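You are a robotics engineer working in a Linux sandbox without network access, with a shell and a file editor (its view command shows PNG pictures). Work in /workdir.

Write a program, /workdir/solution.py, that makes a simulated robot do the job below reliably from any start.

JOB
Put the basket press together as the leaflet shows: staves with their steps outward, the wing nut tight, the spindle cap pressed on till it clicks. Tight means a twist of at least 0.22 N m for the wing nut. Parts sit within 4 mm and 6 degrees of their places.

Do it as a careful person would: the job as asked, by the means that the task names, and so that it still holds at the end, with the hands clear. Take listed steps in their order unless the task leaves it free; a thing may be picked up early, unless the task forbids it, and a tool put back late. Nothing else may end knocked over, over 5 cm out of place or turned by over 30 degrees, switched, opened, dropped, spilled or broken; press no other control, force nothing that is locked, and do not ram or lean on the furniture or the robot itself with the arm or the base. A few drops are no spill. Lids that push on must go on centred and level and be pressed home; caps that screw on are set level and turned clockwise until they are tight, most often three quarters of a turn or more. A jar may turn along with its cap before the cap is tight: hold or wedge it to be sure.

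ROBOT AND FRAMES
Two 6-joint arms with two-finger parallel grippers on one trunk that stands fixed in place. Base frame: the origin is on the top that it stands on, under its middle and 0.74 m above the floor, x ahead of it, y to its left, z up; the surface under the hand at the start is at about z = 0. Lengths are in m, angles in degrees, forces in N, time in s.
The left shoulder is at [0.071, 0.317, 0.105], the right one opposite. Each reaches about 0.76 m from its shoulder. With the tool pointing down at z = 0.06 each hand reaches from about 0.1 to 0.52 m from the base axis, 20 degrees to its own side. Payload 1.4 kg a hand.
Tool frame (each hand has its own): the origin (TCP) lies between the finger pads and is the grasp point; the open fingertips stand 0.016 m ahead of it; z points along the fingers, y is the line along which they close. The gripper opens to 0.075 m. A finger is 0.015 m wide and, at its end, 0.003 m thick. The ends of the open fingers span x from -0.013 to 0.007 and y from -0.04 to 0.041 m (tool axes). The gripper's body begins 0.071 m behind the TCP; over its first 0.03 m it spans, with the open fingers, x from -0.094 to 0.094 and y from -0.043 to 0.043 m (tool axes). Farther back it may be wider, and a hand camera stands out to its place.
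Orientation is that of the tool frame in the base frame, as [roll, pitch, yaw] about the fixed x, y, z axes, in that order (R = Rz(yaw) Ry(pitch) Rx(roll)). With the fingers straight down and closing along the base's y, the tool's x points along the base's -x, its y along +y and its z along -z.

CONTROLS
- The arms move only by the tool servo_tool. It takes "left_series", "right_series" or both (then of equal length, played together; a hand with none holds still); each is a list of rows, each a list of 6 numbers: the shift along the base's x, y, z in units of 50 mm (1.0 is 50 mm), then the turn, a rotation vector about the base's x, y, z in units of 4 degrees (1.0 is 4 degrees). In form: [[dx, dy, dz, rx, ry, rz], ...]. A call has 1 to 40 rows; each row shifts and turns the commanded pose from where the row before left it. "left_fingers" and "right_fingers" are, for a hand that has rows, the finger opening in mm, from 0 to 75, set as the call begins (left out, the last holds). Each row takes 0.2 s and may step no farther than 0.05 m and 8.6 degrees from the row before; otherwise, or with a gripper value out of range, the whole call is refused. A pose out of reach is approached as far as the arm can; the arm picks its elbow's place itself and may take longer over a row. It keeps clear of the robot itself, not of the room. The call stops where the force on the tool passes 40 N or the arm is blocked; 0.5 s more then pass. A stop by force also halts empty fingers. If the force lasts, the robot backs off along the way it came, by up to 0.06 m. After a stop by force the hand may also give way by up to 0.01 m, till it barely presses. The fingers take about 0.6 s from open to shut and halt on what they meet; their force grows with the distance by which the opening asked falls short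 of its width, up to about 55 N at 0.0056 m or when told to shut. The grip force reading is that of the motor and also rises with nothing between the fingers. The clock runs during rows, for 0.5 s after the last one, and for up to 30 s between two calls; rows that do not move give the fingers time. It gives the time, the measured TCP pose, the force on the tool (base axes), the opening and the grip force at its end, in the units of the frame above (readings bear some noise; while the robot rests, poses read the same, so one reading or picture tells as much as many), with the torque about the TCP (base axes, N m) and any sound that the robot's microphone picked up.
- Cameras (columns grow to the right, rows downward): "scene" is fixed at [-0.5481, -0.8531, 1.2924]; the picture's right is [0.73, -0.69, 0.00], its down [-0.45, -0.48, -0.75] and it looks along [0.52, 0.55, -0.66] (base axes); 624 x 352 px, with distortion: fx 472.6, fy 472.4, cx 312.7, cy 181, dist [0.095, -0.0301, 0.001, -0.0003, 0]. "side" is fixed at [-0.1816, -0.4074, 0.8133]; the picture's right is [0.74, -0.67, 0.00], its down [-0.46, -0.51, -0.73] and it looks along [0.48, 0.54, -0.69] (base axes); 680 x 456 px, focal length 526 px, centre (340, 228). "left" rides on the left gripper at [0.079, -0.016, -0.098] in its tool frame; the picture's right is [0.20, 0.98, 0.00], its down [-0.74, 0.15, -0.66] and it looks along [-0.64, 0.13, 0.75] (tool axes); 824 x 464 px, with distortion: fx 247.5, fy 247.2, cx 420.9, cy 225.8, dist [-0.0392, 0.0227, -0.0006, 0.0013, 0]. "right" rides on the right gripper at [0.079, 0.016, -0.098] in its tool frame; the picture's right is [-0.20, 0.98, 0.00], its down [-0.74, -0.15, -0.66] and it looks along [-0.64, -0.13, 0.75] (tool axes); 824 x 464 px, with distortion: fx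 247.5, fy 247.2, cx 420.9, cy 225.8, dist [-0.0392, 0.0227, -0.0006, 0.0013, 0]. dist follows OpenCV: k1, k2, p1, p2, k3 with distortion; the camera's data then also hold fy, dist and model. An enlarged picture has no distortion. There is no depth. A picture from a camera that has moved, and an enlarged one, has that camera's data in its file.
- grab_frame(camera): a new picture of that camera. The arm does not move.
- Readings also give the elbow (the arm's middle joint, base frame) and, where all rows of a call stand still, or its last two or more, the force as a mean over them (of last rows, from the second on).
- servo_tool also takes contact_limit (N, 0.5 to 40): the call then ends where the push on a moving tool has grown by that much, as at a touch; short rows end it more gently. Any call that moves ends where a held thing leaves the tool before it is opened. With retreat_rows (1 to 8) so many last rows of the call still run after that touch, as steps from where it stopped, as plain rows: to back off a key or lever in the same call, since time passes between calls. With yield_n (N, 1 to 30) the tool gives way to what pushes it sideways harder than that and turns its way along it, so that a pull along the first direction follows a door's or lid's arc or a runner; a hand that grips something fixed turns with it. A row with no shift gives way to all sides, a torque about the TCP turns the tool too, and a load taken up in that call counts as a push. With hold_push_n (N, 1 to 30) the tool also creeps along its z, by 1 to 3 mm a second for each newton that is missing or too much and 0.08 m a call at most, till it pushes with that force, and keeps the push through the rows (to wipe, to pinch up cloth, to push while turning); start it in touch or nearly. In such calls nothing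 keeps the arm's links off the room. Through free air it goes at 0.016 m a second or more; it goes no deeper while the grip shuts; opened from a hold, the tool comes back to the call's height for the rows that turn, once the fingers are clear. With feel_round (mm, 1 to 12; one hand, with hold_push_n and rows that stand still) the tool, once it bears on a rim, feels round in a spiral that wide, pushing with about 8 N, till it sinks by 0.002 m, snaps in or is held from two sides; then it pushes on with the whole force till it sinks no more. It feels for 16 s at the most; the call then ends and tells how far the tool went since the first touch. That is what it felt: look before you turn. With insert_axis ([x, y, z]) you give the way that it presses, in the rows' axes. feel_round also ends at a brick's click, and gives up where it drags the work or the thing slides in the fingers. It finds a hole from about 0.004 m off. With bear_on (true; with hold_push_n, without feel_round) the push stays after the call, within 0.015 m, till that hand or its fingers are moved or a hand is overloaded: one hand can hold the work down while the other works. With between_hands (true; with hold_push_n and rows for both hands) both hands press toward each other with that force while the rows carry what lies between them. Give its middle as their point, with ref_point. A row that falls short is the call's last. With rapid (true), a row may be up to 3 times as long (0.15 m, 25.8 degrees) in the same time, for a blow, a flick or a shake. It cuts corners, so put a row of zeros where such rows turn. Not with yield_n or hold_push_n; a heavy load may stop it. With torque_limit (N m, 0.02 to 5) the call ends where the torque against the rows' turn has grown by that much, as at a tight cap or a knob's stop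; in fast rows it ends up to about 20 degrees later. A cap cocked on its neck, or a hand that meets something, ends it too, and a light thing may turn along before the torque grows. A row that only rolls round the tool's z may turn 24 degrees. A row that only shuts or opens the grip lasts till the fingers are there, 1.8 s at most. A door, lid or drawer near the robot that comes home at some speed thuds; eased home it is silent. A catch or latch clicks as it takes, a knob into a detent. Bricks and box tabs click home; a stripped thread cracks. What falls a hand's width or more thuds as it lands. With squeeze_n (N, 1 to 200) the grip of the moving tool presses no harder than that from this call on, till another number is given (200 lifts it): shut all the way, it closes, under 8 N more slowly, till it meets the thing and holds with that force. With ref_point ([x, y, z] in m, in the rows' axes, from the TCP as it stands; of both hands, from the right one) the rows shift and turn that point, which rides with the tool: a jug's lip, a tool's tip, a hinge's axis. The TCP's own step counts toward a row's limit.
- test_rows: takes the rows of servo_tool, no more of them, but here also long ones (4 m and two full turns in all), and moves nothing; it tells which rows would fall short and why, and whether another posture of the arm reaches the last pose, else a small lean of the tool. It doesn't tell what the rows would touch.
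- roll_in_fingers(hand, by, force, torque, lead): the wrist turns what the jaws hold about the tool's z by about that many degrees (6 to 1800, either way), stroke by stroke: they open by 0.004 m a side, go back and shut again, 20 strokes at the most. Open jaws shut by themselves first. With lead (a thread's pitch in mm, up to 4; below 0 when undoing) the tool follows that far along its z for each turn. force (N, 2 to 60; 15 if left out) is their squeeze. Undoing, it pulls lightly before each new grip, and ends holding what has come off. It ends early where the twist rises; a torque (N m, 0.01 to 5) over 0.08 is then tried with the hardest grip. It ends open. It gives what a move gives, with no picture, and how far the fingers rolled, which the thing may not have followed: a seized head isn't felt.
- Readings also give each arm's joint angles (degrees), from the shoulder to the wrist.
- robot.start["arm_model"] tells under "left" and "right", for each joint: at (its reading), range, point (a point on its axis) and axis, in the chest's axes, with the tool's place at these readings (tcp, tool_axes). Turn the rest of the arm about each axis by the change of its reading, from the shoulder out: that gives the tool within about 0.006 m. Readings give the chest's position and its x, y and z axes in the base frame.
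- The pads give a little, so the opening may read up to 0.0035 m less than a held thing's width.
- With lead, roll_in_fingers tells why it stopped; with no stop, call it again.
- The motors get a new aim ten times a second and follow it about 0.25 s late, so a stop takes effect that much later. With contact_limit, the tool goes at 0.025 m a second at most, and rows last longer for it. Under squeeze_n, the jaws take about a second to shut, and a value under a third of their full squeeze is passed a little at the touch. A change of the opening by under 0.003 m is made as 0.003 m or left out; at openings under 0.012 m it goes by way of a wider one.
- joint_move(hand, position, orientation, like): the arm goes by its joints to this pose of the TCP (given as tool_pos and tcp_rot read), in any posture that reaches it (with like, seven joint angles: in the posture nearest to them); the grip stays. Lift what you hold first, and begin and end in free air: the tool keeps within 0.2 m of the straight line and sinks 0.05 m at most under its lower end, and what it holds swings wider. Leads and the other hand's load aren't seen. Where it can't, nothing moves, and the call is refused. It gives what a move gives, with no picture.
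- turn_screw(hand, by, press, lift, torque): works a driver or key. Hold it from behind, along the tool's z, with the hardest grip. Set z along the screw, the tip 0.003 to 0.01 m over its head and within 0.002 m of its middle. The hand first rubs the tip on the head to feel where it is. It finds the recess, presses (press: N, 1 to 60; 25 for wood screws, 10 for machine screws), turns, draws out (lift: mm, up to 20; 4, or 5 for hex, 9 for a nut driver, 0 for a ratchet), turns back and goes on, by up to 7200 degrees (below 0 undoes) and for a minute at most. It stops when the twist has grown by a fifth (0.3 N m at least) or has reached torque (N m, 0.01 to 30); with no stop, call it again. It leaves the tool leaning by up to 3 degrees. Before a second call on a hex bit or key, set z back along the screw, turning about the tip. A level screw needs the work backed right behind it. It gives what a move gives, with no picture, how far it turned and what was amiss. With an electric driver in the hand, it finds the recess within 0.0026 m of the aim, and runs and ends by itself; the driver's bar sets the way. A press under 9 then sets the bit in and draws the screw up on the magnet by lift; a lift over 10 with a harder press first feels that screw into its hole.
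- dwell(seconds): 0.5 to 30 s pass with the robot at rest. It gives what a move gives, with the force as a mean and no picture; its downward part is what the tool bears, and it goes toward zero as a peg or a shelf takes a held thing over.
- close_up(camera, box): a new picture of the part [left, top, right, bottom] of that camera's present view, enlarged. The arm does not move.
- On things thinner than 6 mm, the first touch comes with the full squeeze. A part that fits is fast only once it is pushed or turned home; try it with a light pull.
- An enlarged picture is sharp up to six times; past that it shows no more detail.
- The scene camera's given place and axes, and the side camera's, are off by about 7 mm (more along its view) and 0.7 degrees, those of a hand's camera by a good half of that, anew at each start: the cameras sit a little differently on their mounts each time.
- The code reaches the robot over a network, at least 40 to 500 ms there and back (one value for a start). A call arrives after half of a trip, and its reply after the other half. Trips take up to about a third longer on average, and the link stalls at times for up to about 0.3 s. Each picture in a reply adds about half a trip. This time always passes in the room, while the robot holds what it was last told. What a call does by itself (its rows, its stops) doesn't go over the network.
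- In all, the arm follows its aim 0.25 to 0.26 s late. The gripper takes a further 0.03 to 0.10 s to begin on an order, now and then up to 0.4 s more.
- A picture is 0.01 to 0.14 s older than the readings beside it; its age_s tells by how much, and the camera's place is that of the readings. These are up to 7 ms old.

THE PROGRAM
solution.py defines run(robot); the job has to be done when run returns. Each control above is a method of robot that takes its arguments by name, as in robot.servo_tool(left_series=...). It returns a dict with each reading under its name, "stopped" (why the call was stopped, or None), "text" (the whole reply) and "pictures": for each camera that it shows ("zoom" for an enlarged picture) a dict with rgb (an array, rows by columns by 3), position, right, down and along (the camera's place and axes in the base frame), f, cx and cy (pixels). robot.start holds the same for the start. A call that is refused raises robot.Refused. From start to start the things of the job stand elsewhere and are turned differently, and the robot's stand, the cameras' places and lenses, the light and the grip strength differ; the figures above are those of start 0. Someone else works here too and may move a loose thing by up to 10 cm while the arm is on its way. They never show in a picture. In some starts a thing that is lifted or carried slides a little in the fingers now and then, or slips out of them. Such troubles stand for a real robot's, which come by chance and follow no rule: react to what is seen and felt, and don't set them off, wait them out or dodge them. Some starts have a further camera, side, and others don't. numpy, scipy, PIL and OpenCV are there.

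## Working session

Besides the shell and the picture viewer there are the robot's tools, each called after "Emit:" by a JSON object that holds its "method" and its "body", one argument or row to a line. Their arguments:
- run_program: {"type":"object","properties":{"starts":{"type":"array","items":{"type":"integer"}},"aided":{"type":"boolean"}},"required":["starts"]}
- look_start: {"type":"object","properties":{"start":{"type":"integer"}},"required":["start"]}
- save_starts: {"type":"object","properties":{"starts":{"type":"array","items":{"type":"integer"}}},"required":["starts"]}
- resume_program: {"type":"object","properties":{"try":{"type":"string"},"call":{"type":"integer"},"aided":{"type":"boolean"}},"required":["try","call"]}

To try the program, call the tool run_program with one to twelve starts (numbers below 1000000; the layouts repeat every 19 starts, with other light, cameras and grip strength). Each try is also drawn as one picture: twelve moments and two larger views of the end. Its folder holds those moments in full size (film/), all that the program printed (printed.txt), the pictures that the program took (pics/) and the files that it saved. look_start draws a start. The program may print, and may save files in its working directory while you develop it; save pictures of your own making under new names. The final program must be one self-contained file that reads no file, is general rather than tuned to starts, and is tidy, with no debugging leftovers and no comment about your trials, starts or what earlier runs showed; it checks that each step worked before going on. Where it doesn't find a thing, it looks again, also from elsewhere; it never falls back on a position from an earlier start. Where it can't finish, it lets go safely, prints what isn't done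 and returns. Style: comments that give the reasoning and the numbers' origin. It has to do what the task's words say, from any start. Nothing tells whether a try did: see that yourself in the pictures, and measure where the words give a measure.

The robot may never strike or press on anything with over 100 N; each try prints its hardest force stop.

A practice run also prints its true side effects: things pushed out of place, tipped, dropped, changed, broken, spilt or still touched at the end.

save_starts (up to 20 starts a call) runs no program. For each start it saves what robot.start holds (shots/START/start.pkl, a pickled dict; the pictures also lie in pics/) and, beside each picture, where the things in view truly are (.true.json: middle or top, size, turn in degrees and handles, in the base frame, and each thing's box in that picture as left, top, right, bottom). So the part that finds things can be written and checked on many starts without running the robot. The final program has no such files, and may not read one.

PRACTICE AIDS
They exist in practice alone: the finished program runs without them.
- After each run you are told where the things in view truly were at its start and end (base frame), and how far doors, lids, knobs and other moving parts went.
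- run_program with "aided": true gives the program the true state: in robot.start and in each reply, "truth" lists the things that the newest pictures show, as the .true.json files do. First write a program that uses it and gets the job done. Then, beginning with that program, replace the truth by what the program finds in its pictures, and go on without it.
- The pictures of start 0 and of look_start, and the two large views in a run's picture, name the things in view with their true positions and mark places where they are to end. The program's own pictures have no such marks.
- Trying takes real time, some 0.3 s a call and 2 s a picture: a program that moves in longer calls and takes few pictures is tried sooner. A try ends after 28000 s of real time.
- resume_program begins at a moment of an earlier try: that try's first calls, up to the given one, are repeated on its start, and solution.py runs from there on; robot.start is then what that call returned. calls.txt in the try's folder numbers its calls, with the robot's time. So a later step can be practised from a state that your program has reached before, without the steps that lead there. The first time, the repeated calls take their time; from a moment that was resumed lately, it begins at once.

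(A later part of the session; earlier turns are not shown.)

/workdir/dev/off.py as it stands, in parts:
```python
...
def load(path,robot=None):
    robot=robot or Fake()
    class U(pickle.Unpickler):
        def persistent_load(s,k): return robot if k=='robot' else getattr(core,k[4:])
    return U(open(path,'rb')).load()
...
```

```bash
cd /workdir; cat src/b_parts.py src/c_arm.py
```

```text
# ---------------------------------------------------------------------------
# The kit and the hand. All sizes are in millimetres, measured in close-ups.
# Each part stands on z = 0 of its own frame, the way up that the leaflet shows.
# ---------------------------------------------------------------------------

DISH_FLOOR = 36.0
SOCKET_CIRCLE = 47.5
SOCKET_TOP = 52.0
THREAD_TOP = 166.0
SPINDLE_TOP = 190.0
STAVE_HEIGHT = 95.0


def press_shape():
    """The base with its dish, sockets and spindle. The spout points along -x."""
    press = Shape()
    press.lathe([(90, 35.2), (90, 50), (85.8, 50)])
    press.arc(85.8, DISH_FLOOR)
    press.tube(85.8, 90, 35.2, 50)
    press.tube(0, 90, 35.2, DISH_FLOOR)
    socket = Shape()
    socket.box((-7.25, 7.25), (-14.35, 14.35), (DISH_FLOOR, SOCKET_TOP))
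    socket.lines([(x, y, SOCKET_TOP) for x, y in
                  ((3.95, 11.05), (-3.95, 11.05), (-3.95, -11.05), (3.95, -11.05))], True)
    for k in range(8):
        press.add(socket, rot_z(45 * k) @ shift(SOCKET_CIRCLE * MM))
    for r, z0, z1 in ((6, DISH_FLOOR, THREAD_TOP), (4.5, THREAD_TOP, SPINDLE_TOP - 1)):
        press.cones.append(np.array([r, z0, r, z1]) * MM)
        press.tube(0, r, z0, z1)
    press.arc(3.5, SPINDLE_TOP)
    foot = Shape()
    for z in (0, 4.7):
        foot.lines([(92, 10.9, z), (111, 10.9, z), (111, -10.9, z), (92, -10.9, z)])
    foot.box((60, 111), (-10.9, 10.9), (0, 4.7), False)
    foot.box((60, 88), (-10.9, 10.9), (0, 35), False)
    for k in range(3):
        press.add(foot, rot_z(120 * k))
    press.box((-112, -88), (-8, 8), (15, 44), False)
    return press


def plate_shape(r, thickness, hub, height):
    plate = Shape()
    plate.lathe([(r, 0), (r, thickness)])
    plate.lathe([(hub, thickness), (hub, height), (6.7, height)])
    plate.tube(6.7, r, 0, thickness)
    plate.tube(6.7, hub, 0, height)
    return plate


def hoop_shape(inner, outer, reach):
    """A band with a lug at either end of its x axis."""
    hoop, lug = Shape(), Shape()
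    hoop.lathe([(outer, 0), (outer, 13.8), (inner, 13.8)])
    hoop.arc(inner, 0)
    hoop.tube(inner, outer, 0, 13.8)
    for z in (0, 13.8):
        lug.lines([(outer, 4.9, z), (reach, 4.9, z), (reach, -4.9, z), (outer, -4.9, z)])
    for y in (-4.9, 4.9):
        lug.lines([(reach, y, 0), (reach, y, 13.8)])
    lug.box((outer - 1, reach), (-4.9, 4.9), (0, 13.8), False)
    for yaw in (0, 180):
        hoop.add(lug, rot_z(yaw))
    return hoop


def ring_shape(r, height, bore):
    ring = Shape()
    ring.lathe([(r, 0), (r, height), (bore, height)])
    ring.tube(bore, r, 0, height)
    return ring


def nut_shape():
    """The wings lie along x."""
    nut, wing = ring_shape(12.5, 15.8, 6.5), Shape()
    outline = [(11.4, 1), (28, 8.3), (28.6, 24.2), (16.6, 24), (11.1, 15.8)]
    wing.prism(*([(x, y, z) for x, z in outline] for y in (-3.4, 3.4)))
    for yaw in (0, 180):
        nut.add(wing, rot_z(yaw))
    return nut


def cap_shape():
    cap = Shape()
    cap.lathe([(9, 0), (9, 15.7), (6, 21)])
    cap.tube(0, 9, 0, 15.7)
    cap.tube(0, 6, 0, 21)
    return cap


def stave_shape():
    """The origin is under the tenon; the steps face +x and curve about the spindle."""
    stave, half, back = Shape(), 15.5, 43.5 - SOCKET_CIRCLE
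    profile = [(49, 95), (52.1, 89), (52.1, 68), (55.1, 68), (56.5, 66.3), (56.5, 32), (60, 32), (60, 16.2)]

    def front(r, y, z):
        return math.sqrt(r * r - y * y) - SOCKET_CIRCLE, y, z

    for r, z in profile:
        stave.arc(r, z, (-SOCKET_CIRCLE, 0), math.asin(half / r))
    for y in (-half, half):
        stave.lines([(back, y, 16.2), (back, y, 95)] + [front(r, y, z) for r, z in profile], True)
    for z in (16.2, 95):
        stave.lines([(back, -half, z), (back, half, z)])
    for step in (profile[:2], profile[3:5], profile[6:7]):
        levels = step + [(step[-1][0], 16.2)]
        stave.solid([front(r, y, z) for r, z in levels for y in np.linspace(-half, half, 5)]
                    + [(back, y, z) for _, z in levels for y in (-half, half)])
    stave.box((-3.5, 3.5), (-10.5, 10.5), (0, 16.2))
    return stave


def rack_shape():
    rack = Shape()
    rack.box((-115, 115), (-52, 52), (0, 20))
    return rack


def finger_shape(side):
    """One finger in the tool frame, with the grip shut. Its pad toes in by 3.4 degrees."""
    finger = Shape()
    mirror = np.array([1, side, 1])
    # The edges of the narrow face that is turned to the hand's camera.
    finger.lines(mirror * [(5.4, 3.16, -45), (5.46, -0.37, 14.5), (5.46, 2.8, 14.5),
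                           (5.33, 7.65, -11.7), (5.8, 20, -42)])
    # The blade widens toward -x: (z, inner y, outer y, rear x) of its sections.
    sections = [(14.5, -0.4, 2.8, -8), (-11.7, 1.2, 7.7, -30), (-42, 3, 20, -63), (-56, 4, 25, -93)]
    for pair in zip(sections, sections[1:]):
        finger.solid([mirror * (x, y, z) for z, inner, outer, rear in pair
                      for x, y in ((5.4, inner), (5.4, outer), (rear, inner), (rear, inner + 3))])
    return finger


def palm_shape():
    palm = Shape()
    palm.box((-94, 12), (-50, 50), (-88, -56), False)
    palm.box((-75, -13), (-30, 30), (-165, -88), False)
    return palm


FINGERS = {side: finger_shape(side) for side in (-1, 1)}
PALM = palm_shape()


def patch(corners, spacing):
    """Points spread over a four-sided patch, from millimetres to metres."""
    a, b, c, d = np.asarray(corners, float)
    u, v = (np.linspace(0, 1, 2 + int(max(np.linalg.norm(p - q), np.linalg.norm(r - s)) / spacing))
            for p, q, r, s in ((a, b, d, c), (a, d, b, c)))
    u, v = (k.reshape(-1, 1) for k in np.meshgrid(u, v))
    return ((1 - v) * (a + u * (b - a)) + v * (d + u * (c - d))) * MM


def hand_points(opening, camera_side):
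    """Points on the hand's skin in the tool frame, to keep it off things."""
    points = []
    for side in (-1, 1):
        rows = [(14.5, -0.4, 2.8, -8), (-11.7, 1.2, 7.7, -30), (-42, 3, 20, -63), (-56, 4, 25, -93)]
        for (z0, in0, out0, rear0), (z1, in1, out1, rear1), spacing in zip(rows, rows[1:], (6, 10, 16)):
            for face in ([(5.5, in0, z0), (rear0, in0, z0), (rear1, in1, z1), (5.5, in1, z1)],
                         [(5.5, out0, z0), (rear0, in0 + 3, z0), (rear1, in1 + 3, z1), (5.5, out1, z1)]):
                points.append((patch(face, spacing) + [0, opening / 2, 0]) * [1, side, 1])
    points.append(patch([(12, -50, -58), (-94, -50, -58), (-94, 50, -58), (12, 50, -58)], 13))
    points.append(patch([(12, -50, -88), (-94, -50, -88), (-94, 50, -88), (12, 50, -88)], 34))
    y0, y1 = camera_side * 16 - 14, camera_side * 16 + 14
    # The camera's housing and the strut that carries it.
    outline = [(0, -118), (70, -104), (88, -90), (102, -107), (85, -123)]
    for (x0, z0), (x1, z1) in zip(outline, outline[1:]):
        points.append(patch([(x0, y0, z0), (x1, y0, z1), (x1, y1, z1), (x0, y1, z0)], 15))
    return np.unique(np.vstack(points).round(5), axis=0)


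# ---------------------------------------------------------------------------
# The arms.
# ---------------------------------------------------------------------------

# How far each joint's command must lead before it overcomes its friction. The elbow's
# sign is set against its neighbours' so that shaking all joints hardly tilts the tool.
STICTION = np.array([0.45, 0.55, -0.7, 0.65, 0.45, 0.6]) * DEG
# A shake that dies away, in units of that, leaves every joint at its command.
FADE = np.linspace(2.0, 0.3, 12)


def spins(axis, angles):
    """Turns about one coordinate axis, as a stack of poses."""
    i, j = (axis + 1) % 3, (axis + 2) % 3
    T = np.tile(np.eye(4), (len(angles), 1, 1))
    T[:, i, i] = T[:, j, j] = np.cos(angles)
    T[:, j, i], T[:, i, j] = np.sin(angles), -np.sin(angles)
    return T


def tool_reading(reply, hand):
    R = Rotation.from_euler("xyz", reply[hand + "_tcp_rot"], degrees=True).as_matrix()
    return pose(R, reply[hand + "_tool_pos"])


def camera_pose(picture):
    axes = np.array([picture["right"], picture["down"], picture["along"]]).T
    return pose(Rotation.from_matrix(axes).as_matrix(), picture["position"])


class Linkage:
    """An arm's geometry, taken from the robot's own model.

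    Joint angles are in radians: bearing, shoulder, elbow and wrist pitch (each 0 when in line,
    with the arm straight up), the wrist's sideways lean and the roll. All methods take stacks.
    """

    AXES = (2, 1, 1, 1, 0, 2)

    def __init__(self, start, hand):
        model, used = start["arm_model"][hand], [0, 1, 3, 4, 5, 6]
        chest = pose(np.array(start["chest axes"]).T, start["chest position"])
        point = apply(chest, model["point"])[used]
        axis = np.array(model["axis"])[used] @ chest[:3, :3].T
        tool = chest @ pose(np.array(model["tool_axes"]).T, model["tcp"])
        meet = point[4] + axis[4] * ((point[5] - point[4]) @ axis[4])
        self.foot = np.r_[point[0, :2], point[1, 2]]
        self.out, *self.lengths = np.linalg.norm(np.diff([self.foot, *point[1:4], meet], axis=0), axis=1)
        self.tcp = -apply(inverse(tool), meet)
        at = self.solve(tool[None])
        sense = [F[0, :3, k] @ a for F, k, a in zip(self.frames(at), self.AXES, axis)]
        travel = (np.array(model["range"]) - np.array(model["at"])[:, None])[used] * DEG
        self.limits = np.sort(at.T + np.sign(sense)[:, None] * travel, axis=1).T

    def frames(self, q):
        """The pose of each joint, then of the tool."""
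        before = [shift(*self.foot), shift(self.out), *(shift(z=d) for d in self.lengths), np.eye(4)]
        frames = [np.eye(4)]
        for step, axis, angles in zip(before, self.AXES, q.T):
            frames.append(frames[-1] @ step @ spins(axis, angles))
        return frames[1:] + [frames[-1] @ shift(*self.tcp)]

    def solve(self, T):
        """The joint angles, elbow up, for tool poses; not a number where out of reach."""
        upper, fore, wrist = self.lengths
        meet = T[:, :3, 3] - T[:, :3, :3] @ self.tcp - self.foot
        bearing = np.arctan2(meet[:, 1], meet[:, 0])
        R = spins(2, -bearing) @ T
        pitch = np.arctan2(R[:, 0, 2], R[:, 2, 2]) % (2 * math.pi)
        r = np.hypot(meet[:, 0], meet[:, 1]) - self.out - wrist * np.sin(pitch)
        z = meet[:, 2] - wrist * np.cos(pitch)
        with np.errstate(invalid="ignore"):
            elbow = np.arccos((r * r + z * z - upper ** 2 - fore ** 2) / (2 * upper * fore))
        shoulder = np.arctan2(r, z) - np.arctan2(fore * np.sin(elbow), upper + fore * np.cos(elbow))
        return np.c_[bearing, shoulder, elbow, pitch - shoulder - elbow,
                     -np.arcsin(np.clip(R[:, 1, 2], -1, 1)), np.arctan2(R[:, 1, 0], R[:, 1, 1])]


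class Arm:
    """One arm with its hand and camera. Poses and angles are the true ones, not those read.

    The readings differ from the truth by an offset and a sag in each joint and by how the whole
    arm stands. These errors are fitted to the camera's sightings of the press.
    """

    # Their likely sizes: joint offsets, sag for each metre of overhang, then a shift and a turn
    # of the whole arm, and of the tool on its wrist.
    DOUBT = np.r_[np.array([3, 0.7, 0.7, 3, 3, 3, 2, 2, 4, 6]) * DEG,
                  np.array([30, 30, 10]) * MM, np.array([0.5, 0.5, 0.01]) * DEG,
                  np.array([1, 1, 2]) * MM, np.array([0.3, 0.3, 0.1]) * DEG]

    def __init__(self, robot, hand):
        self.robot, self.hand = robot, hand
        self.linkage = Linkage(robot.start, hand)
        self.errors = np.zeros(len(self.DOUBT))
        self.sightings = []
        self.lens = robot.start["pictures"][hand]
        self.mount = inverse(tool_reading(robot.start, hand)) @ camera_pose(self.lens)
        self.held = None
        self.take_readings(robot.start)
        self.command = self.reading

    # -- The model ----------------------------------------------------------

    def bend(self, q):
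        """True angles less read ones."""
        frames = self.linkage.frames(q)
        mass = (frames[5] @ shift(z=0.07))[:, :3, 3]
        bend = np.tile(self.errors[:6], (len(q), 1))
        for j in range(1, 5):
            overhang = np.cross(UP, mass - frames[j][:, :3, 3])
            bend[:, j] += self.errors[5 + j] * (overhang * frames[j][:, :3, Linkage.AXES[j]]).sum(1)
        return bend

    def ends(self):
        """What the errors add before the first joint and after the last."""
        foot = shift(*self.linkage.foot)
        return moved(foot, self.errors[10:16]) @ inverse(foot), moved(np.eye(4), self.errors[16:])

    def frames(self, q):
        before, after = self.ends()
        frames = [before @ F for F in self.linkage.frames(np.atleast_2d(q))]
        return frames[:6] + [frames[6] @ after]

    def solve(self, T):
        before, after = self.ends()
        return self.linkage.solve(inverse(before) @ np.reshape(T, (-1, 4, 4)) @ inverse(after))

    def room(self, q):
        """Degrees to the nearest joint limit, by the true and by the read angles."""
        low, high = self.linkage.limits
        room = np.min([np.minimum(a - low, high - a).min(1) for a in (q, q - self.bend(q))], axis=0)
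        return np.nan_to_num(room / DEG, nan=-90)

    def true_angles(self, reading):
        reading = np.atleast_2d(reading)
        return reading + self.bend(reading + self.errors[:6])

    @property
    def q(self):
        return self.true_angles(self.reading)[0]

    @property
    def T(self):
        return self.frames(self.q)[-1][0]

    @property
    def aim(self):
        """The pose that the arm would take if nothing held it back."""
        return self.frames(self.true_angles(self.command))[-1][0]

    def learn(self, T):
        """Take in that the tool, as it now reads, was seen at pose T."""
        self.sightings.append((self.reading, T))
        readings, seen = map(np.array, zip(*self.sightings))

        def misfit(scaled):
            self.errors = scaled * self.DOUBT
            model = self.frames(self.true_angles(readings))[-1]
            turns = Rotation.from_matrix(seen[:, :3, :3] @ model[:, :3, :3].transpose(0, 2, 1))
            # Play in the gears leaves each sighting some 0.5 mm and 0.12 degrees off.
            return np.r_[(seen - model)[:, :3, 3].ravel() / (0.5 * MM),
                         turns.as_rotvec().ravel() / (0.12 * DEG), scaled]

        misfit(least_squares(misfit, self.errors / self.DOUBT, loss="soft_l1", f_scale=2).x)

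    # -- Moving -------------------------------------------------------------

    def take_readings(self, reply):
        self.reading = self.linkage.solve(tool_reading(reply, self.hand)[None])[0]
        self.opening = reply[self.hand + "_gripper_width"]
        self.force = np.array(reply[self.hand + "_force"])
        self.torque = np.array(reply[self.hand + "_ft_torque"])
        self.reply = reply

    def play(self, path, shake=0.0, **options):
        """Go through these joint angles, one to a row. Tells why it stopped early, if it did."""
        path = np.atleast_2d(path)
        swing = shake * (-1.0) ** np.arange(len(path))
        commands = path - self.bend(path) + swing[:, None] * STICTION
        for first in range(0, len(commands), 40):
            poses = self.linkage.frames(np.vstack([self.command, commands[first:first + 40]]))[-1]
            rows = [(gap(A, B) / ([0.05] * 3 + [4 * DEG] * 3)).tolist() for A, B in zip(poses, poses[1:])]
            self.take_readings(self.robot.servo_tool(**{self.hand + "_series": rows}, **options))
            if self.reply["stopped"]:
                self.command = self.reading
                return self.reply["stopped"]
            self.command = commands[first:first + 40][-1]
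        return None

    def glide(self, corners):
        """Go through free air by way of these joint angles, easing in and out."""
        corners = np.vstack([self.true_angles(self.command), corners])
        path = np.vstack([np.linspace(a, b, 25) for a, b in zip(corners, corners[1:])])
        tool = self.frames(path)[-1]
        swing = Rotation.from_matrix(tool[1:, :3, :3] @ tool[:-1, :3, :3].transpose(0, 2, 1)).magnitude()
        swing = np.maximum(swing, np.abs(np.diff(path, axis=0)).max(1))
        stride = np.linalg.norm(np.diff(tool[:, :3, 3], axis=0), axis=1)
        # At most 4 cm and 7 degrees to a row, and less with something in the hand.
        rows = np.r_[0, np.cumsum(np.maximum(stride / 0.04, swing / (7 * DEG)))] * (1.5 if self.held else 1)
        count = int(rows[-1]) + 4
        pace = np.minimum(np.minimum(np.arange(count) + 1, count - np.arange(count)), 4)
        along = np.cumsum(pace) / pace.sum() * rows[-1]
        return self.play(np.array([np.interp(along, rows, angles) for angles in path.T]).T)

    def follow(self, poses, shake=0.0, **options):
        path = self.solve(poses)
        if self.room(path).min() < -2:
            raise Trouble(f"the {self.hand} arm cannot reach along its path")
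        return self.play(path, shake, **options)

    def line(self, T, stride=5 * MM, **options):
        """Go straight to pose T, by at most this stride and 3 degrees to a row."""
        start = self.aim
        step = gap(start, T)
        count = 1 + int(max(np.linalg.norm(step[:3]) / stride, np.linalg.norm(step[3:]) / (3 * DEG)))
        return self.follow([blend(start, T, (k + 1) / count) for k in range(count)], **options)

    def settle(self, T, within=0.5 * MM):
        """In free air, bring the tool exactly to pose T, near which it stands."""
        for attempt in range(4):
            self.follow([T] * (len(FADE) + 1), np.r_[FADE * (1 + 0.1 * attempt), 0])
            # The shake has shown where the command really leads.
            self.command = self.reading
            miss = gap(self.T, T)
            if np.linalg.norm(miss[:3]) + 0.05 * np.linalg.norm(miss[3:]) < within:
                break

    def grip(self, opening, **options):
        """Set the fingers (metres) and give them a second."""
        rows = np.repeat(self.true_angles(self.command), 5, axis=0)
        self.play(rows, **{self.hand + "_fingers": opening / MM}, **options)

    # -- Looking ------------------------------------------------------------

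    def picture(self, points=None, margin=8 * MM):
        """A picture from the hand: the whole view, or a close-up that takes in these points."""
        if points is None:
            return self.robot.grab_frame(camera=self.hand)["pictures"][self.hand]
        view = View(self.lens, [Link(self.T @ self.mount)])
        around = np.vstack([np.eye(3), -np.eye(3)]) * margin
        at = np.clip(view.project((np.asarray(points)[:, None] + around).reshape(-1, 3)), 0, view.size)
        # Past six times a close-up shows no more.
        half = view.size / 2 * np.clip((np.ptp(at, axis=0) / view.size).max(), 1 / 6, 0.99)
        middle = np.clip((at.min(0) + at.max(0)) / 2, half, view.size - half)
        box = [int(k) for k in (*(middle - half), *(middle + half))]
        return self.robot.close_up(camera=self.hand, box=box)["pictures"]["zoom"]

    def hand_items(self, link):
        """The hand's own parts, which hide things from a camera."""
        fingers = [Item(FINGERS[side], link, Link(shift(y=side * self.opening / 2)), fitted=False,
                        margin=1.5 * MM) for side in (-1, 1)]
        return fingers + [Item(PALM, link, fitted=False, margin=3 * MM)]

    def calibrate_mount(self):
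        """Find where the camera sits on the hand, from the fingers' edges at two openings."""
        at = self.mount[:3, 3]
        # The camera's given place is off by some 3 mm and 0.3 degrees along each axis.
        slip = Link(np.eye(4), (3, 3, 3, 0.3, 0.3, 0.3))
        chain, views = [Link(shift(*at)), slip, Link(shift(*-at) @ self.mount)], []
        for opening in (0.045, 0.075):
            self.grip(opening)
            items = [Item(FINGERS[side], Link(shift(y=side * self.opening / 2))) for side in (-1, 1)]
            frame = [(0.005, y * (opening / 2 + 0.02), z) for y in (-1, 1) for z in (-0.04, 0.02)]
            views.append(View(self.picture(apply(self.T, frame)), chain, items))
        starts = [shift(*d) for d in np.vstack([np.zeros(3), np.eye(3), -np.eye(3)]) * 4 * MM]
        if best_fit(views, slip, starts, (3, 2, 1, 0.5, 0.25)).score() < 0.45:
            return False
        self.mount = chain_pose(chain)
        return True

    # -- The room that it takes ---------------------------------------------

    def balls(self, q):
        """Balls around the upper arm (5), forearm, wrist and hand: middles and radii."""
        frames = self.frames(q)
        upper, fore, wrist = self.linkage.lengths
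        spots = ([(1, (0, 0, upper * t), 0.045) for t in np.linspace(0, 1, 5)]
                 + [(2, (-0.02, 0, fore * t), 0.045) for t in np.linspace(0.2, 1, 5)]
                 + [(3, (0, 0, wrist), 0.04), (3, (-0.04, 0, wrist), 0.04), (5, (0, 0, 0.04), 0.036),
                    (6, (-0.041, 0, -0.08), 0.07), (6, (-0.015, 0, -0.02), 0.055),
                    (6, (0.035, 0, -0.115), 0.025), (6, self.mount[:3, 3] + (0.007, 0, -0.008), 0.022)])
        middles = np.stack([(frames[k] @ np.r_[at, 1])[:, :3] for k, at, _ in spots], axis=1)
        return middles, np.array([radius for _, _, radius in spots])
```

```bash
cd /workdir; cat src/d_scene.py src/e_find.py; cat dev/mk.sh dev/dbg.py dev/off.py dev/e8.py
```

```text
# ---------------------------------------------------------------------------
# The table: what stands on it, and ways for the arms between these things.
# ---------------------------------------------------------------------------

class Thing:
    """Something on the table. Its pose is None while it is not known."""

    def __init__(self, name, shape, T=None, period=0):
        self.name, self.shape, self.T = name, shape, T
        self.period = period    # degrees after which it looks the same; 0 if it is round
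        self.corners = np.vstack(shape.blocks)
        self.low, self.high = self.corners.min(0), self.corners.max(0)

    def outline(self, T=None):
        return apply(self.T if T is None else T, self.corners)

    def middle(self):
        return apply(self.T, (self.low + self.high) / 2)


def grid(x, y, pitch):
    """Points of the table top, in rows."""
    u, v = np.meshgrid(np.arange(*x, pitch), np.arange(*y, pitch), indexing="ij")
    return np.stack([u, v, 0 * u], axis=-1)


class Scene:
    # Clearances beyond this are all alike.
    PLENTY = 0.03

    def __init__(self, robot):
        self.robot = robot
        self.random = np.random.default_rng(0)
        self.left, self.right = self.arms = Arm(robot, "left"), Arm(robot, "right")
        stand, mast = Shape(), Shape()
        stand.tube(0, 42, 0, 110)
        stand.box((-36, 36), (-100, 100), (0, 6), False)
        mast.tube(0, 50, 0, 900)
        self.fixtures = [Thing("arm stand", stand), Thing("arm stand", stand), Thing("mast", mast)]
        self.things = list(self.fixtures)
        self.place_fixtures()
        # The hands stay above this height while anything on the table is unaccounted for.
        self.floor = 0.0

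    def place_fixtures(self):
        """The arms' stands and the camera mast between them go where the arms' models say."""
        left, right = (arm.frames(arm.q)[0][0, :3, 3] * (1, 1, 0) for arm in self.arms)
        facing = rot_z(math.atan2(right[0] - left[0], left[1] - right[1]) / DEG)
        places = [left, right, (left + right) / 2 - (self.left.linkage.foot[0], 0, 0)]
        for fixture, place in zip(self.fixtures, places):
            fixture.T = shift(*place) @ facing

    def other(self, arm):
        return self.left if arm is self.right else self.right

    def placed(self, *but):
        return [thing for thing in self.things if thing.T is not None and thing not in but]

    def clearance(self, arm, q, opening=None, skip=(), load=None):
        """For each set of joint angles, the least distance from the arm to anything.

        A load is a thing with its pose in the tool frame; by default, what the hand holds.
        """
        q, load = np.atleast_2d(q), load or arm.held
        skin = hand_points(arm.opening if opening is None else opening, np.sign(arm.mount[1, 3]))
        if load:
            skin = np.vstack([skin, apply(load[1], load[0].shape.points[::4])])
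        tool = arm.frames(q)[-1]
        balls, radii = arm.balls(q)
        points = np.concatenate([skin @ tool[:, :3, :3].transpose(0, 2, 1) + tool[:, None, :3, 3],
                                 balls[:, 3:13]], axis=1)
        padding = np.r_[np.zeros(len(skin)), radii[3:13]]
        least = np.minimum((points[..., 2] - padding).min(1) - self.floor, self.PLENTY)
        for thing in self.placed(*skip, load and load[0]):
            reach = np.linalg.norm(thing.high - thing.low) / 2 + self.PLENTY
            close = np.flatnonzero((np.linalg.norm(balls[:, 3:] - thing.middle(), axis=2)
                                    - radii[3:]).min(1) < reach + (0.15 if load else 0.02))
            local = apply(inverse(thing.T), points[close])
            outside = np.maximum(thing.low - local, local - thing.high).max(2)
            row, column = np.nonzero(outside - padding < self.PLENTY)
            np.minimum.at(least, close[row], thing.shape.distance(local[row, column]) - padding[column])
        others, sizes = self.other(arm).balls(self.other(arm).q)
        apart = np.linalg.norm(balls[:, :, None] - others, axis=3) - radii[:, None] - sizes
        folded = np.linalg.norm(balls[:, 13:, None] - balls[:, None, :5], axis=3) - radii[13:, None] - radii[:5]
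        # The robot's own guard steps in early between the arms; the balls are roomy within one.
        return np.minimum(least, np.minimum(apart.min((1, 2)) - 0.01, folded.min((1, 2)) + 0.01))

    def route(self, arm, goal):
        """Joint angles by way of which the arm gets to the goal without touching anything."""
        ends = np.array([arm.q, goal])
        at_ends = self.clearance(arm, ends)

        def is_free(a, b):
            path = np.linspace(a, b, 3 + int(np.abs(b - a).max() / (2 * DEG)))
            # Underway the arm strays by up to a centimetre; near either end it goes slowly.
            needed = np.minimum((at_ends - 3 * MM + 0.03 * cdist(path, ends)).min(1), 0.018)
            return (self.clearance(arm, path) >= needed).all()

        if is_free(*ends):
            return ends[1:]
        for scatter in (0.2, 0.35, 0.5):
            share = self.random.choice([0, 0, 0.3, 0.5, 0.7, 1, 1], (240, 1))
            nodes = ends[0] + share * (ends[1] - ends[0]) + self.random.normal(0, scatter, (240, 6))
            nodes = nodes[arm.room(nodes) > 2]
            nodes = np.vstack([ends, nodes[self.clearance(arm, nodes) > 0.022]])
            lengths = cdist(nodes, nodes) + 0.2
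            for _ in range(120):
                before = shortest_path(lengths, indices=1, return_predecessors=True)[1]
                if before[0] < 0:
                    break
                way = [0]
                while way[-1] != 1:
                    way.append(before[way[-1]])
                blocked = next(((a, b) for a, b in zip(way, way[1:]) if not is_free(nodes[a], nodes[b])), None)
                if not blocked:
                    return nodes[way[1:]]
                lengths[blocked] = lengths[blocked[::-1]] = 0
        raise Trouble(f"the {arm.hand} arm finds no free way")

    def travel(self, arm, goal):
        stopped = arm.glide(self.route(arm, goal))
        if stopped:
            raise Trouble(f"the {arm.hand} arm was stopped on its way: {stopped}")

    def viewpoints(self, arm, target, distances, heights=(35, 88), count=12000, most=250):
        """Free postures that show the target clear of the fingers, from these distances and
        heights (degrees over the table)."""
        draw = lambda *limits: self.random.uniform(*limits, count)
        rays = spins(2, draw(0, 2 * math.pi)) @ spins(1, (90 + draw(*heights)) * DEG)
        # The fingers fill the picture's middle, so the target goes 14 to 30 degrees above that.
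        cameras = rays @ spins(2, draw(0, 2 * math.pi)) @ spins(1, draw(-25, 25) * DEG) \
            @ spins(0, draw(-30, -20) * DEG)
        cameras[:, :3, 3] = target - rays[:, :3, 2] * draw(*distances)[:, None]
        q = arm.solve(cameras @ inverse(arm.mount))
        q = q[(arm.room(q) > 3) & (np.abs(q[:, 4]) < 50 * DEG)][:most]
        return q[self.clearance(arm, q) > 0.022]

    def view(self, arm, picture, hand=None, fitted=(), hidden=()):
        """A hand's picture with the items to fit, and all else that may stand in front of them."""
        hand = hand or Link(arm.T)
        others = [Item(thing.shape, Link(thing.T), fitted=False, margin=1.5 * MM)
                  for thing in self.placed(*hidden)]
        return View(picture, [hand, Link(arm.mount)], [*fitted, *arm.hand_items(hand), *others])


# ---------------------------------------------------------------------------
# Finding the press, and calibrating the arms on it.
# ---------------------------------------------------------------------------

# The part of the table that the arms can work on.
TABLE_X, TABLE_Y = (0.04, 0.66), (-0.46, 0.68)


def free_pixels(view):
    """Which pixels show none of the view's other items: the hand, and things already found."""
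    camera = chain_pose(view.chain)
    free = np.ones(view.size[::-1], np.uint8)
    for item in view.items:
        for block in () if item.fitted else item.shape.blocks:
            local = apply(inverse(camera) @ chain_pose(item.chain), block)
            local = local[local[:, 2] > 0.005]
            if len(local) > 2:
                cv2.fillConvexPoly(free, cv2.convexHull(view.pixels(local).astype(np.int32)), 0)
    return cv2.erode(free, np.ones((5, 5))) > 0


def peaks(scores, count, apart):
    """Indices of the highest local maxima of a 2-d array."""
    top = (scores == cv2.dilate(scores, np.ones((apart, apart)))) & (scores > 0)
    return np.argwhere(top)[np.argsort(-scores[top])[:count]]


def locate_dish(pictures):
    """Roughly where the press stands: the one red disc of 18 cm, in any of these pictures."""
    pitch = 5 * MM
    spots = grid(TABLE_X, TABLE_Y, pitch) + (0, 0, 0.045)
    red = np.zeros(spots.shape[:2], np.float32)
    for picture in pictures:
        view = View(picture, [Link(camera_pose(picture))])
        at = view.project(spots.reshape(-1, 3)).reshape(*red.shape, 2).astype(np.float32)
        colour = cv2.remap(view.image, at, None, cv2.INTER_LINEAR)
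        # Log of red over green: 0.1 to 0.35 on the wood, over 0.7 on the red paint.
        red = np.maximum(red, colour[..., 0] - colour[..., 1] > 0.55)
    disc = cv2.getStructuringElement(cv2.MORPH_ELLIPSE, (37, 37)).astype(np.float32)
    filled = cv2.filter2D(red, -1, disc / disc.sum(), borderType=cv2.BORDER_CONSTANT)
    filled = cv2.GaussianBlur(filled, (0, 0), 2)
    best = np.unravel_index(filled.argmax(), filled.shape)
    return spots[best][:2] if filled[best] > 0.5 else None


def best_turn(view, item, period, widths=(2, 1, 0.5, 0.25)):
    """Fit an item whose place is about right, trying all its turns about its own z."""
    link, yaws = item.chain[-1], np.arange(0, period, 1.5)
    T, everywhere = chain_pose(item.chain), np.ones(view.size[::-1], bool)
    maps = edge_maps(view, 0.8 * view.scale(T[:3, 3]))
    scores = np.array([sweep(view, maps, item.shape, T @ rot_z(yaw), np.zeros((1, 3)), everywhere)
                       for yaw in yaws])
    starts = [link.T @ rot_z(yaws[i]) for i, _ in peaks(scores, period // 40, 5)]
    return best_fit([view], link, starts, widths)


def sight_press(scene, arm, doubt):
    """Find the press in the hand's picture, up to doubt (metres) off, and tell the tool's pose."""
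    press = scene.press
    hand = Link(arm.T, (doubt / MM,) * 3 + (doubt / 0.15 / DEG,) * 3)
    item = Item(press.shape, Link(press.T))
    view = scene.view(arm, arm.picture(press.outline(), doubt), hand, [item], [press, scene.beyond])
    if not arm.sightings:
        # The sockets would mislead until the turn is known, so rim and spindle come first.
        item.shape = Shape()
        item.shape.lathe([(90, 35.2), (90, 50), (85.8, 50)])
        item.shape.cones, item.shape.tubes = press.shape.cones, press.shape.tubes
    middle = apply(press.T, (0, 0, 0.05))
    offsets = grid((-doubt, doubt), (-doubt, doubt), 1.5 * MM)
    scores = sweep(view, edge_maps(view, 1.5 * view.scale(middle)), item.shape, press.T,
                   offsets.reshape(-1, 3), free_pixels(view)).reshape(offsets.shape[:2])
    # An unknown lean of the hand shows as a turn of the picture about the line of sight.
    sight = unit(middle - (arm.T @ arm.mount)[:3, 3])
    twists = [shift(*middle) @ pose(turn(sight * a * DEG)) @ shift(*-middle)
              for a in ((0,) if len(arm.sightings) > 2 else (-4, 0, 4))]
    starts = [shift(*-offsets[i, j]) @ twist @ arm.T for i, j in peaks(scores, 2, 5) for twist in twists]
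    fit = best_fit([view], hand, starts, (5, 3, 2, 1, 0.5, 0.3))
    if not arm.sightings:
        item.shape = press.shape
        fit = best_turn(view, item, 360)
    # True fits score 0.55 to 0.7, false ones under 0.4.
    if fit.score() < 0.46 or fit.seen() < 1000:
        return None
    seen = chain_pose(item.chain)
    if not (scene.left.sightings or scene.right.sightings):
        # The first sighting says where the press stands, taking the fingers' reading for true.
        press.T = shift(*(arm.T - hand.T)[:2, 3]) @ seen
    return press.T @ inverse(seen) @ hand.T


def calibrate(scene, arm):
    """Look at the press from postures as unlike as can be, until the arm's errors are known."""
    choices = scene.viewpoints(arm, apply(scene.press.T, (0, 0, 0.06)), (0.2, 0.34), (35, 75))
    taken, mounted = [], False
    for _ in range(14):
        # Each step goes a moderate way, so that the last sightings still tell where to look.
        novelty = cdist(choices, taken).min(1) if taken else 0
        taken.append(choices[np.argmax(novelty - 0.4 * np.linalg.norm(choices - arm.q, axis=1))])
        scene.travel(arm, taken[-1])
        mounted = mounted or arm.calibrate_mount()
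        seen = sight_press(scene, arm, 0.045 if len(arm.sightings) < 2 else 0.02) if mounted else None
        if seen is not None:
            arm.learn(seen)
        if len(arm.sightings) == 8:
            return
    raise Trouble(f"the {arm.hand} camera does not make out the press")


def park(scene, arm, bearing=0):
    """Draw the arm back over its stand, with the hand high and looking out over the table."""
    scene.travel(arm, np.array([bearing, -25, 80, 88, 0, 0]) * DEG)


def find_press(scene):
    """Raise both hands, find the press, and calibrate each arm on it."""
    for arm in scene.arms:
        out = arm.T[:3, 3] - arm.linkage.foot
        arm.line(shift(*arm.T[:2, 3], 0.24) @ rot_z(math.atan2(out[1], out[0]) / DEG) @ rot_y(140)
                 @ rot_z(arm.q[5] / DEG), stride=0.02)
    # Nothing of the kit stands higher than the spindle.
    scene.floor = SPINDLE_TOP * MM
    pictures = [p for name, p in scene.robot.start["pictures"].items() if name in ("scene", "side")]
    for bearings in ((-20, 40), (20, 10), (-45, -10)):
        for arm, bearing in zip(scene.arms, bearings):
            park(scene, arm, bearing)
            pictures.append(arm.picture())
        place = locate_dish(pictures)
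        if place is not None:
            break
    else:
        raise Trouble("the press is nowhere to be seen")
    scene.press = Thing("press", press_shape(), shift(*place))
    # Until the rest is found, the hands stay over the staves' tops and near the press's far rim.
    beyond = Shape()
    beyond.box((150, 400), (-500, 500), (0, 300), False)
    scene.beyond = Thing("unknown ground", beyond, shift(*place))
    scene.things += [scene.press, scene.beyond]
    scene.floor = 0.11
    for arm in scene.arms:
        park(scene, scene.other(arm), 10 * np.sign(scene.other(arm).linkage.foot[1]))
        calibrate(scene, arm)
        scene.place_fixtures()
#!/bin/bash
# usage: mk.sh [tail.py]  -> builds /workdir/dev/core.py (no tail) and solution.py (with tail)
cd /workdir; cat src/*.py > dev/core.py; cat dev/core.py "$@" > solution.py


# ===== dev harness =====
import pickle, time, os
np.set_printoptions(precision=2, suppress=True, linewidth=170)
def show(d): return np.r_[d[:3]/MM, d[3:]/DEG]
class Log:
    def __init__(s, robot, n=0):
        s.r=robot; s.start=robot.start; s.Refused=robot.Refused; s.n=n; s.t=0
    def __getattr__(s, name):
        if name.startswith('__'): raise AttributeError(name)
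        def f(**k):
            r=getattr(s.r,name)(**k); s.n+=1; s.t=r.get('time_s',s.t); s.last=r
            if r.get('stopped'): print(f'  [{s.n}] stopped:',r['stopped'])
            for line in r['text'].split('\n'):
                if not line.startswith(('left_','right_','time_s','chest','left joints','right joints')) and name not in('grab_frame','close_up','test_rows') and line.strip() and 'truth' not in line: print(f'  [{s.n}] text:',line[:300])
            return r
        return f
def draw(view, fit=None):
    im=view.picture['rgb'][:,:,::-1].copy()
    for t in view.traces():
        t.search(4); t.match(max(.8,.3*t.scale()))
        for u,s in zip(t.at,t.support): cv2.circle(im,tuple(int(x) for x in u*16),12,(0,255,0) if s>.2 else(255,0,255),-1,cv2.LINE_AA,4)
    return im
NO=[0]
def snap(view,label):
    im=draw(view); cv2.putText(im,label,(5,18),0,.55,(0,255,255),2); NO[0]+=1
    cv2.imwrite(f'v{NO[0]:03d}.jpg',im,[cv2.IMWRITE_JPEG_QUALITY,88])
_best=best_fit
def best_fit(views,link,starts,widths,*items):
    f=_best(views,link,starts,widths,*items)
    for v in views: snap(v,f'{LOG.n} score {f.score(*items):.2f} seen {f.seen(*items):.0f}')
    return f
def truth(robot):
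    th={}
    for t in robot.start['truth']: th.setdefault(t['name'],[]).append(t)
    return th
def _enc(o):
    return o
def save(scene,name):
    import copyreg,io
    class P(pickle.Pickler):
        def persistent_id(s,o):
            if o is scene.robot: return 'robot'
            if isinstance(o,type) and globals().get(o.__name__) is o: return 'cls:'+o.__name__
    P(open(f'state_{name}_{LOG.n}.pkl','wb')).dump(scene);print('saved',name,LOG.n)
def load(path,robot):
    class U(pickle.Unpickler):
        def persistent_load(s,k): return robot if k=='robot' else globals()[k[4:]]
    return U(open(path,'rb')).load()
import sys,pickle,glob,os,time
sys.path.insert(0,'/workdir/dev')
import core
from core import *
np.set_printoptions(precision=2,suppress=True,linewidth=170)
def show(d): return np.r_[d[:3]/MM,d[3:]/DEG]
class Fake: pass
def load(path,robot=None):
    robot=robot or Fake()
    class U(pickle.Unpickler):
        def persistent_load(s,k): return robot if k=='robot' else getattr(core,k[4:])
    return U(open(path,'rb')).load()
def draw(view):
    im=view.picture['rgb'][:,:,::-1].copy()
    for t in view.traces():
        t.search(4); t.match(max(.8,.3*t.scale()))
        for u,s in zip(t.at,t.support): cv2.circle(im,tuple(int(x) for x in u*16),12,(0,255,0) if s>.2 else(255,0,255),-1,cv2.LINE_AA,4)
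    return im
def mont(ims,cols,sc=1,path='/workdir/pics/m.png'):
    ims=[cv2.resize(i,None,fx=sc,fy=sc,interpolation=cv2.INTER_AREA) for i in ims]
    H=max(i.shape[0] for i in ims);W=max(i.shape[1] for i in ims);rows=(len(ims)+cols-1)//cols
    M=np.zeros((H*rows,W*cols,3),np.uint8)
    for k,i in enumerate(ims):M[k//cols*H:k//cols*H+i.shape[0],k%cols*W:k%cols*W+i.shape[1]]=i
    cv2.imwrite(path,M)
def run(robot):
    global LOG
    LOG=robot=Log(robot);t0=time.time()
    scene=Scene(robot);find_press(scene)
    for arm in scene.arms:
        R,S=map(np.array,zip(*arm.sightings));M=arm.frames(arm.true_angles(R))[-1]
        print(arm.hand,'rms',np.sqrt(np.mean([show(gap(a,b))**2 for a,b in zip(M,S)],0)),'err',arm.errors[:6]/DEG)
    print('press',scene.press.T[:3,3]/MM,yaw_of(scene.press.T),'time',LOG.t,time.time()-t0)
    save(scene,'cal');V=[]
    spots=grid(TABLE_X,TABLE_Y,.03).reshape(-1,3);unseen=np.ones(len(spots))
    for k in range(9):
        best=None
        for arm in scene.arms:
            tg=spots[scene.random.choice(len(spots),6,p=unseen/unseen.sum())]
            q=np.vstack([scene.viewpoints(arm,t,(.24,.42),(40,88),4000,40) for t in tg])
            if not len(q): continue
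            C=arm.frames(q)[-1]@arm.mount;l=np.einsum('nmi,nij->nmj',spots-C[:,None,:3,3],C[:,:3,:3])
            x,y=l[...,0]/l[...,2],l[...,1]/l[...,2]
            sees=(l[...,2]>0)&(y>-.85)&(y<-.28)&(abs(x)<1.3)&(np.linalg.norm(l,axis=2)<.48)
            gain=sees@unseen;i=gain.argmax()
            if best is None or gain[i]>best[0]: best=(gain[i],arm,q[i],sees[i])
        g,arm,q,sees=best;scene.travel(arm,q);unseen[sees]*=.1;print(k,arm.hand,round(g),np.degrees(q).round(),(unseen>.5).mean().round(2))
        V.append((arm.hand,arm.reading,arm.picture(),scene.other(arm).reading))
        park(scene,arm,10*np.sign(arm.linkage.foot[1]))
    pickle.dump((V,robot.start),open('V.pkl','wb'))
```

View /workdir/start0/pics/000_side.png

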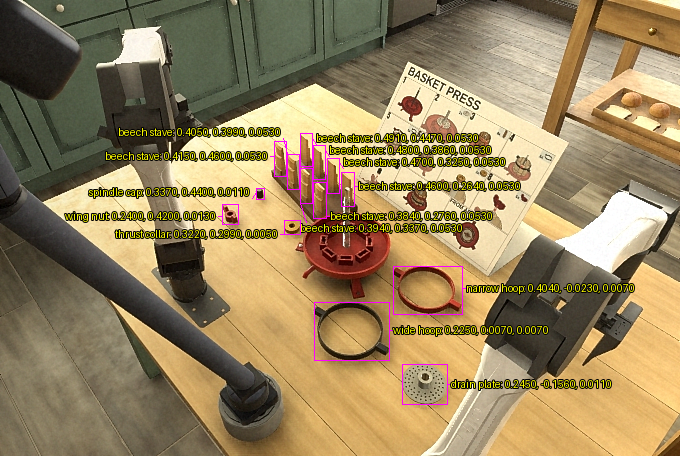

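View /workdir/start0/pics/000_scene.png

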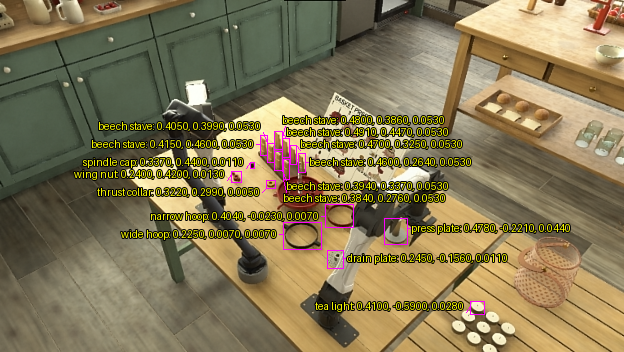

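```bash
cd /workdir; cat dev/t4.py; python -c "
import json
d=json.load(open('shots/0/pics/000_scene.true.json')) if __import__('os').path.exists('shots/0/pics/000_scene.true.json') else None
print(json.dumps(d)[:3000])"; ls shots/0 shots/0/pics; ls runs; head -c 1500 runs/011_start12/calls.txt
```

```text
from off import *
from tools import dimfit
sc=load(glob.glob('/workdir/runs/011_start12/state*')[0]);V,st=pickle.load(open('/workdir/runs/011_start12/V.pkl','rb'))
W=sc.press.T@shift(-.35,-.15)
def leaf(w=210,lean=20,L=282,z0=0):
    s=Shape();x=L*math.sin(lean*DEG);z=L*math.cos(lean*DEG)
    s.lines([(0,-w,z0),(0,w,z0),(x,w,z),(x,-w,z)],True);return s
ims=[]
for h,r,p,o in V:
    a=getattr(sc,h);a.reading=r;a.opening=.075
    v=sc.view(a,p,None,[Item(leaf(),Link(W@shift(.545,.13)))],[sc.beyond]);im=draw(v);im[~free_pixels(v)]//=2;ims.append(im)
mont(ims,3,.75)
{"time_s": 0.0, "things": [{"name": "drain plate", "centre": [0.245, -0.156, 0.011], "size": [0.073, 0.073, 0.022], "yaw": -74.0, "tilt": 0, "foot_top_z": [0.0, 0.022], "box": [327, 250, 343, 268]}, {"name": "beech stave", "centre": [0.415, 0.46, 0.053], "size": [0.031, 0.016, 0.095], "yaw": 80.0, "tilt": 1, "foot_top_z": [0.006, 0.101], "box": [260, 135, 267, 155]}, {"name": "beech stave", "centre": [0.405, 0.399, 0.053], "size": [0.031, 0.016, 0.095], "yaw": 80.0, "tilt": 1, "foot_top_z": [0.006, 0.101], "box": [267, 143, 274, 162]}, {"name": "beech stave", "centre": [0.394, 0.337, 0.053], "size": [0.031, 0.016, 0.095], "yaw": 80.0, "tilt": 1, "foot_top_z": [0.006, 0.101], "box": [274, 151, 282, 170]}, {"name": "beech stave", "centre": [0.384, 0.276, 0.053], "size": [0.031, 0.016, 0.095], "yaw": 80.0, "tilt": 1, "foot_top_z": [0.006, 0.101], "box": [283, 159, 289, 179]}, {"name": "beech stave", "centre": [0.491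, 0.447, 0.053], "size": [0.031, 0.016, 0.095], "yaw": -100.0, "tilt": 1, "foot_top_z": [0.006, 0.101], "box": [274, 131, 282, 149]}, {"name": "beech stave", "centre": [0.48, 0.386, 0.053], "size": [0.031, 0.016, 0.095], "yaw": -100.0, "tilt": 1, "foot_top_z": [0.006, 0.101], "box": [282, 138, 289, 157]}, {"name": "beech stave", "centre": [0.47, 0.325, 0.053], "size": [0.031, 0.016, 0.095], "yaw": -100.0, "tilt": 1, "foot_top_z": [0.006, 0.101], "box": [290, 145, 296, 164]}, {"name": "beech stave", "centre": [0.46, 0.264, 0.053], "size": [0.031, 0.016, 0.095], "yaw": -100.0, "tilt": 1, "foot_top_z": [0.006, 0.101], "box": [298, 153, 305, 172]}, {"name": "wide hoop", "centre": [0.225, 0.007, 0.007], "size": [0.163, 0.119, 0.014], "yaw": -78.0, "tilt": 0, "foot_top_z": [0.0, 0.014], "box": [283, 222, 321, 249]}, {"name": "narrow hoop", "centre": [0.404, -0.023, 0.007], "size": [0.154, 0.11, 0.014], "yaw": -82.0, "tilt": 0, "foot_top_z": [0.0, 0.014], "box": [325, 204, 353, 227]}, {"name": "press plate", "centre": [0.478, -0.221, 0.044], "size": [0.077, 0.077, 0.088], "yaw": -120.0, "tilt": 0, "foot_top_z": [0.0, 0.088], "box": [384, 218, 407, 244]}, {"name": "thrust collar", "centre": [0.322, 0.299, 0.005], "size": [0.033, 0.033, 0.01], "yaw": -67.0, "tilt": 0, "foot_top_z": [0.0, 0.01], "box": [266, 180, 275, 188]}, {"name": "wing nut", "centre": [0.24, 0.42, 0.013], "size": [0.058, 0.024, 0.025], "yaw": -96.0, "tilt": 0, "foot_top_z": [0.0, 0.025], "box": [231, 171, 241, 182]}, {"name": "spindle cap", "centre": [0.337, 0.44, 0.011], "size": [0.018, 0.018, 0.021], "yaw": -69.0, "tilt": 0, "foot_top_z": [0.0, 0.021], "box": [250, 162, 254, 168]}, {"name": "tea light", "centre": [0.41, -0.59, 0.028], "size": [0.038, 0.038, 0.015], "yaw": 114.0, "tilt": 0, "foot_top_z": [0.02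, 0.035], "box": [470, 301, 484, 314]}]}
shots/0:
pics
start.pkl

shots/0/pics:
000_left.json
000_left.png
000_left.true.json
000_right.json
000_right.png
000_right.true.json
000_scene.json
000_scene.png
000_scene.true.json
000_side.json
000_side.png
000_side.true.json
002_start0
003_start0
004_start0
005_start17
006_start9
007_start0
007_start9
008_start0
009_start0
010_start0
011_start11
011_start12
011_start7
1 3.4 s servo_tool
2 6.8 s servo_tool
3 10.4 s servo_tool
4 10.5 s grab_frame
5 13.0 s servo_tool
6 13.0 s grab_frame
7 15.9 s servo_tool
8 18.3 s servo_tool
9 20.1 s servo_tool
10 20.2 s close_up
11 22.0 s servo_tool
12 22.1 s close_up
13 22.6 s close_up
14 30.1 s servo_tool
15 30.2 s close_up
16 36.3 s servo_tool
17 36.4 s close_up
18 42.2 s servo_tool
19 42.3 s close_up
20 47.7 s servo_tool
21 47.8 s close_up
22 57.8 s servo_tool
23 57.9 s close_up
24 63.8 s servo_tool
25 63.9 s close_up
26 68.8 s servo_tool
27 68.9 s close_up
28 73.1 s servo_tool
29 73.2 s close_up
30 78.3 s servo_tool
31 78.4 s close_up
32 82.0 s servo_tool
33 82.1 s close_up
34 87.0 s servo_tool
35 87.1 s close_up
36 90.8 s servo_tool
37 90.9 s close_up
38 96.2 s servo_tool
39 99.4 s servo_tool
40 101.2 s servo_tool
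41 101.2 s close_up
42 103.1 s servo_tool
43 103.2 s close_up
44 103.6 s close_up
45 112.4 s servo_tool
46 112.5 s close_up
47 118.3 s servo_tool
48 118.4 s close_up
49 128.0 s servo_tool
50 128.1 s close_up
51 132.2 s servo_tool
52 132.2 s close_up
53 135.6 s servo_tool
54 135.6 s close_up
55 139.1 s servo_tool
56 139.2 s close_up
57 144.3 s servo_tool
58 144.4 s close_up
59 148.2 s servo_tool
60 148.3 s grab_frame
61 151.7 s servo_tool
62 154.2 s servo_tool
63 154.3 s grab_frame
64 156.6 s servo_tool
65 161.5 s servo_tool
66 161.6 s grab_frame
67 166.3 s servo_tool
68 170.3 s servo_tool
69 170.4 s grab_frame
70 174.3 s servo_tool
71 177.3 s servo_tool
72 177.4 s grab_frame
73 180.2 s servo
```

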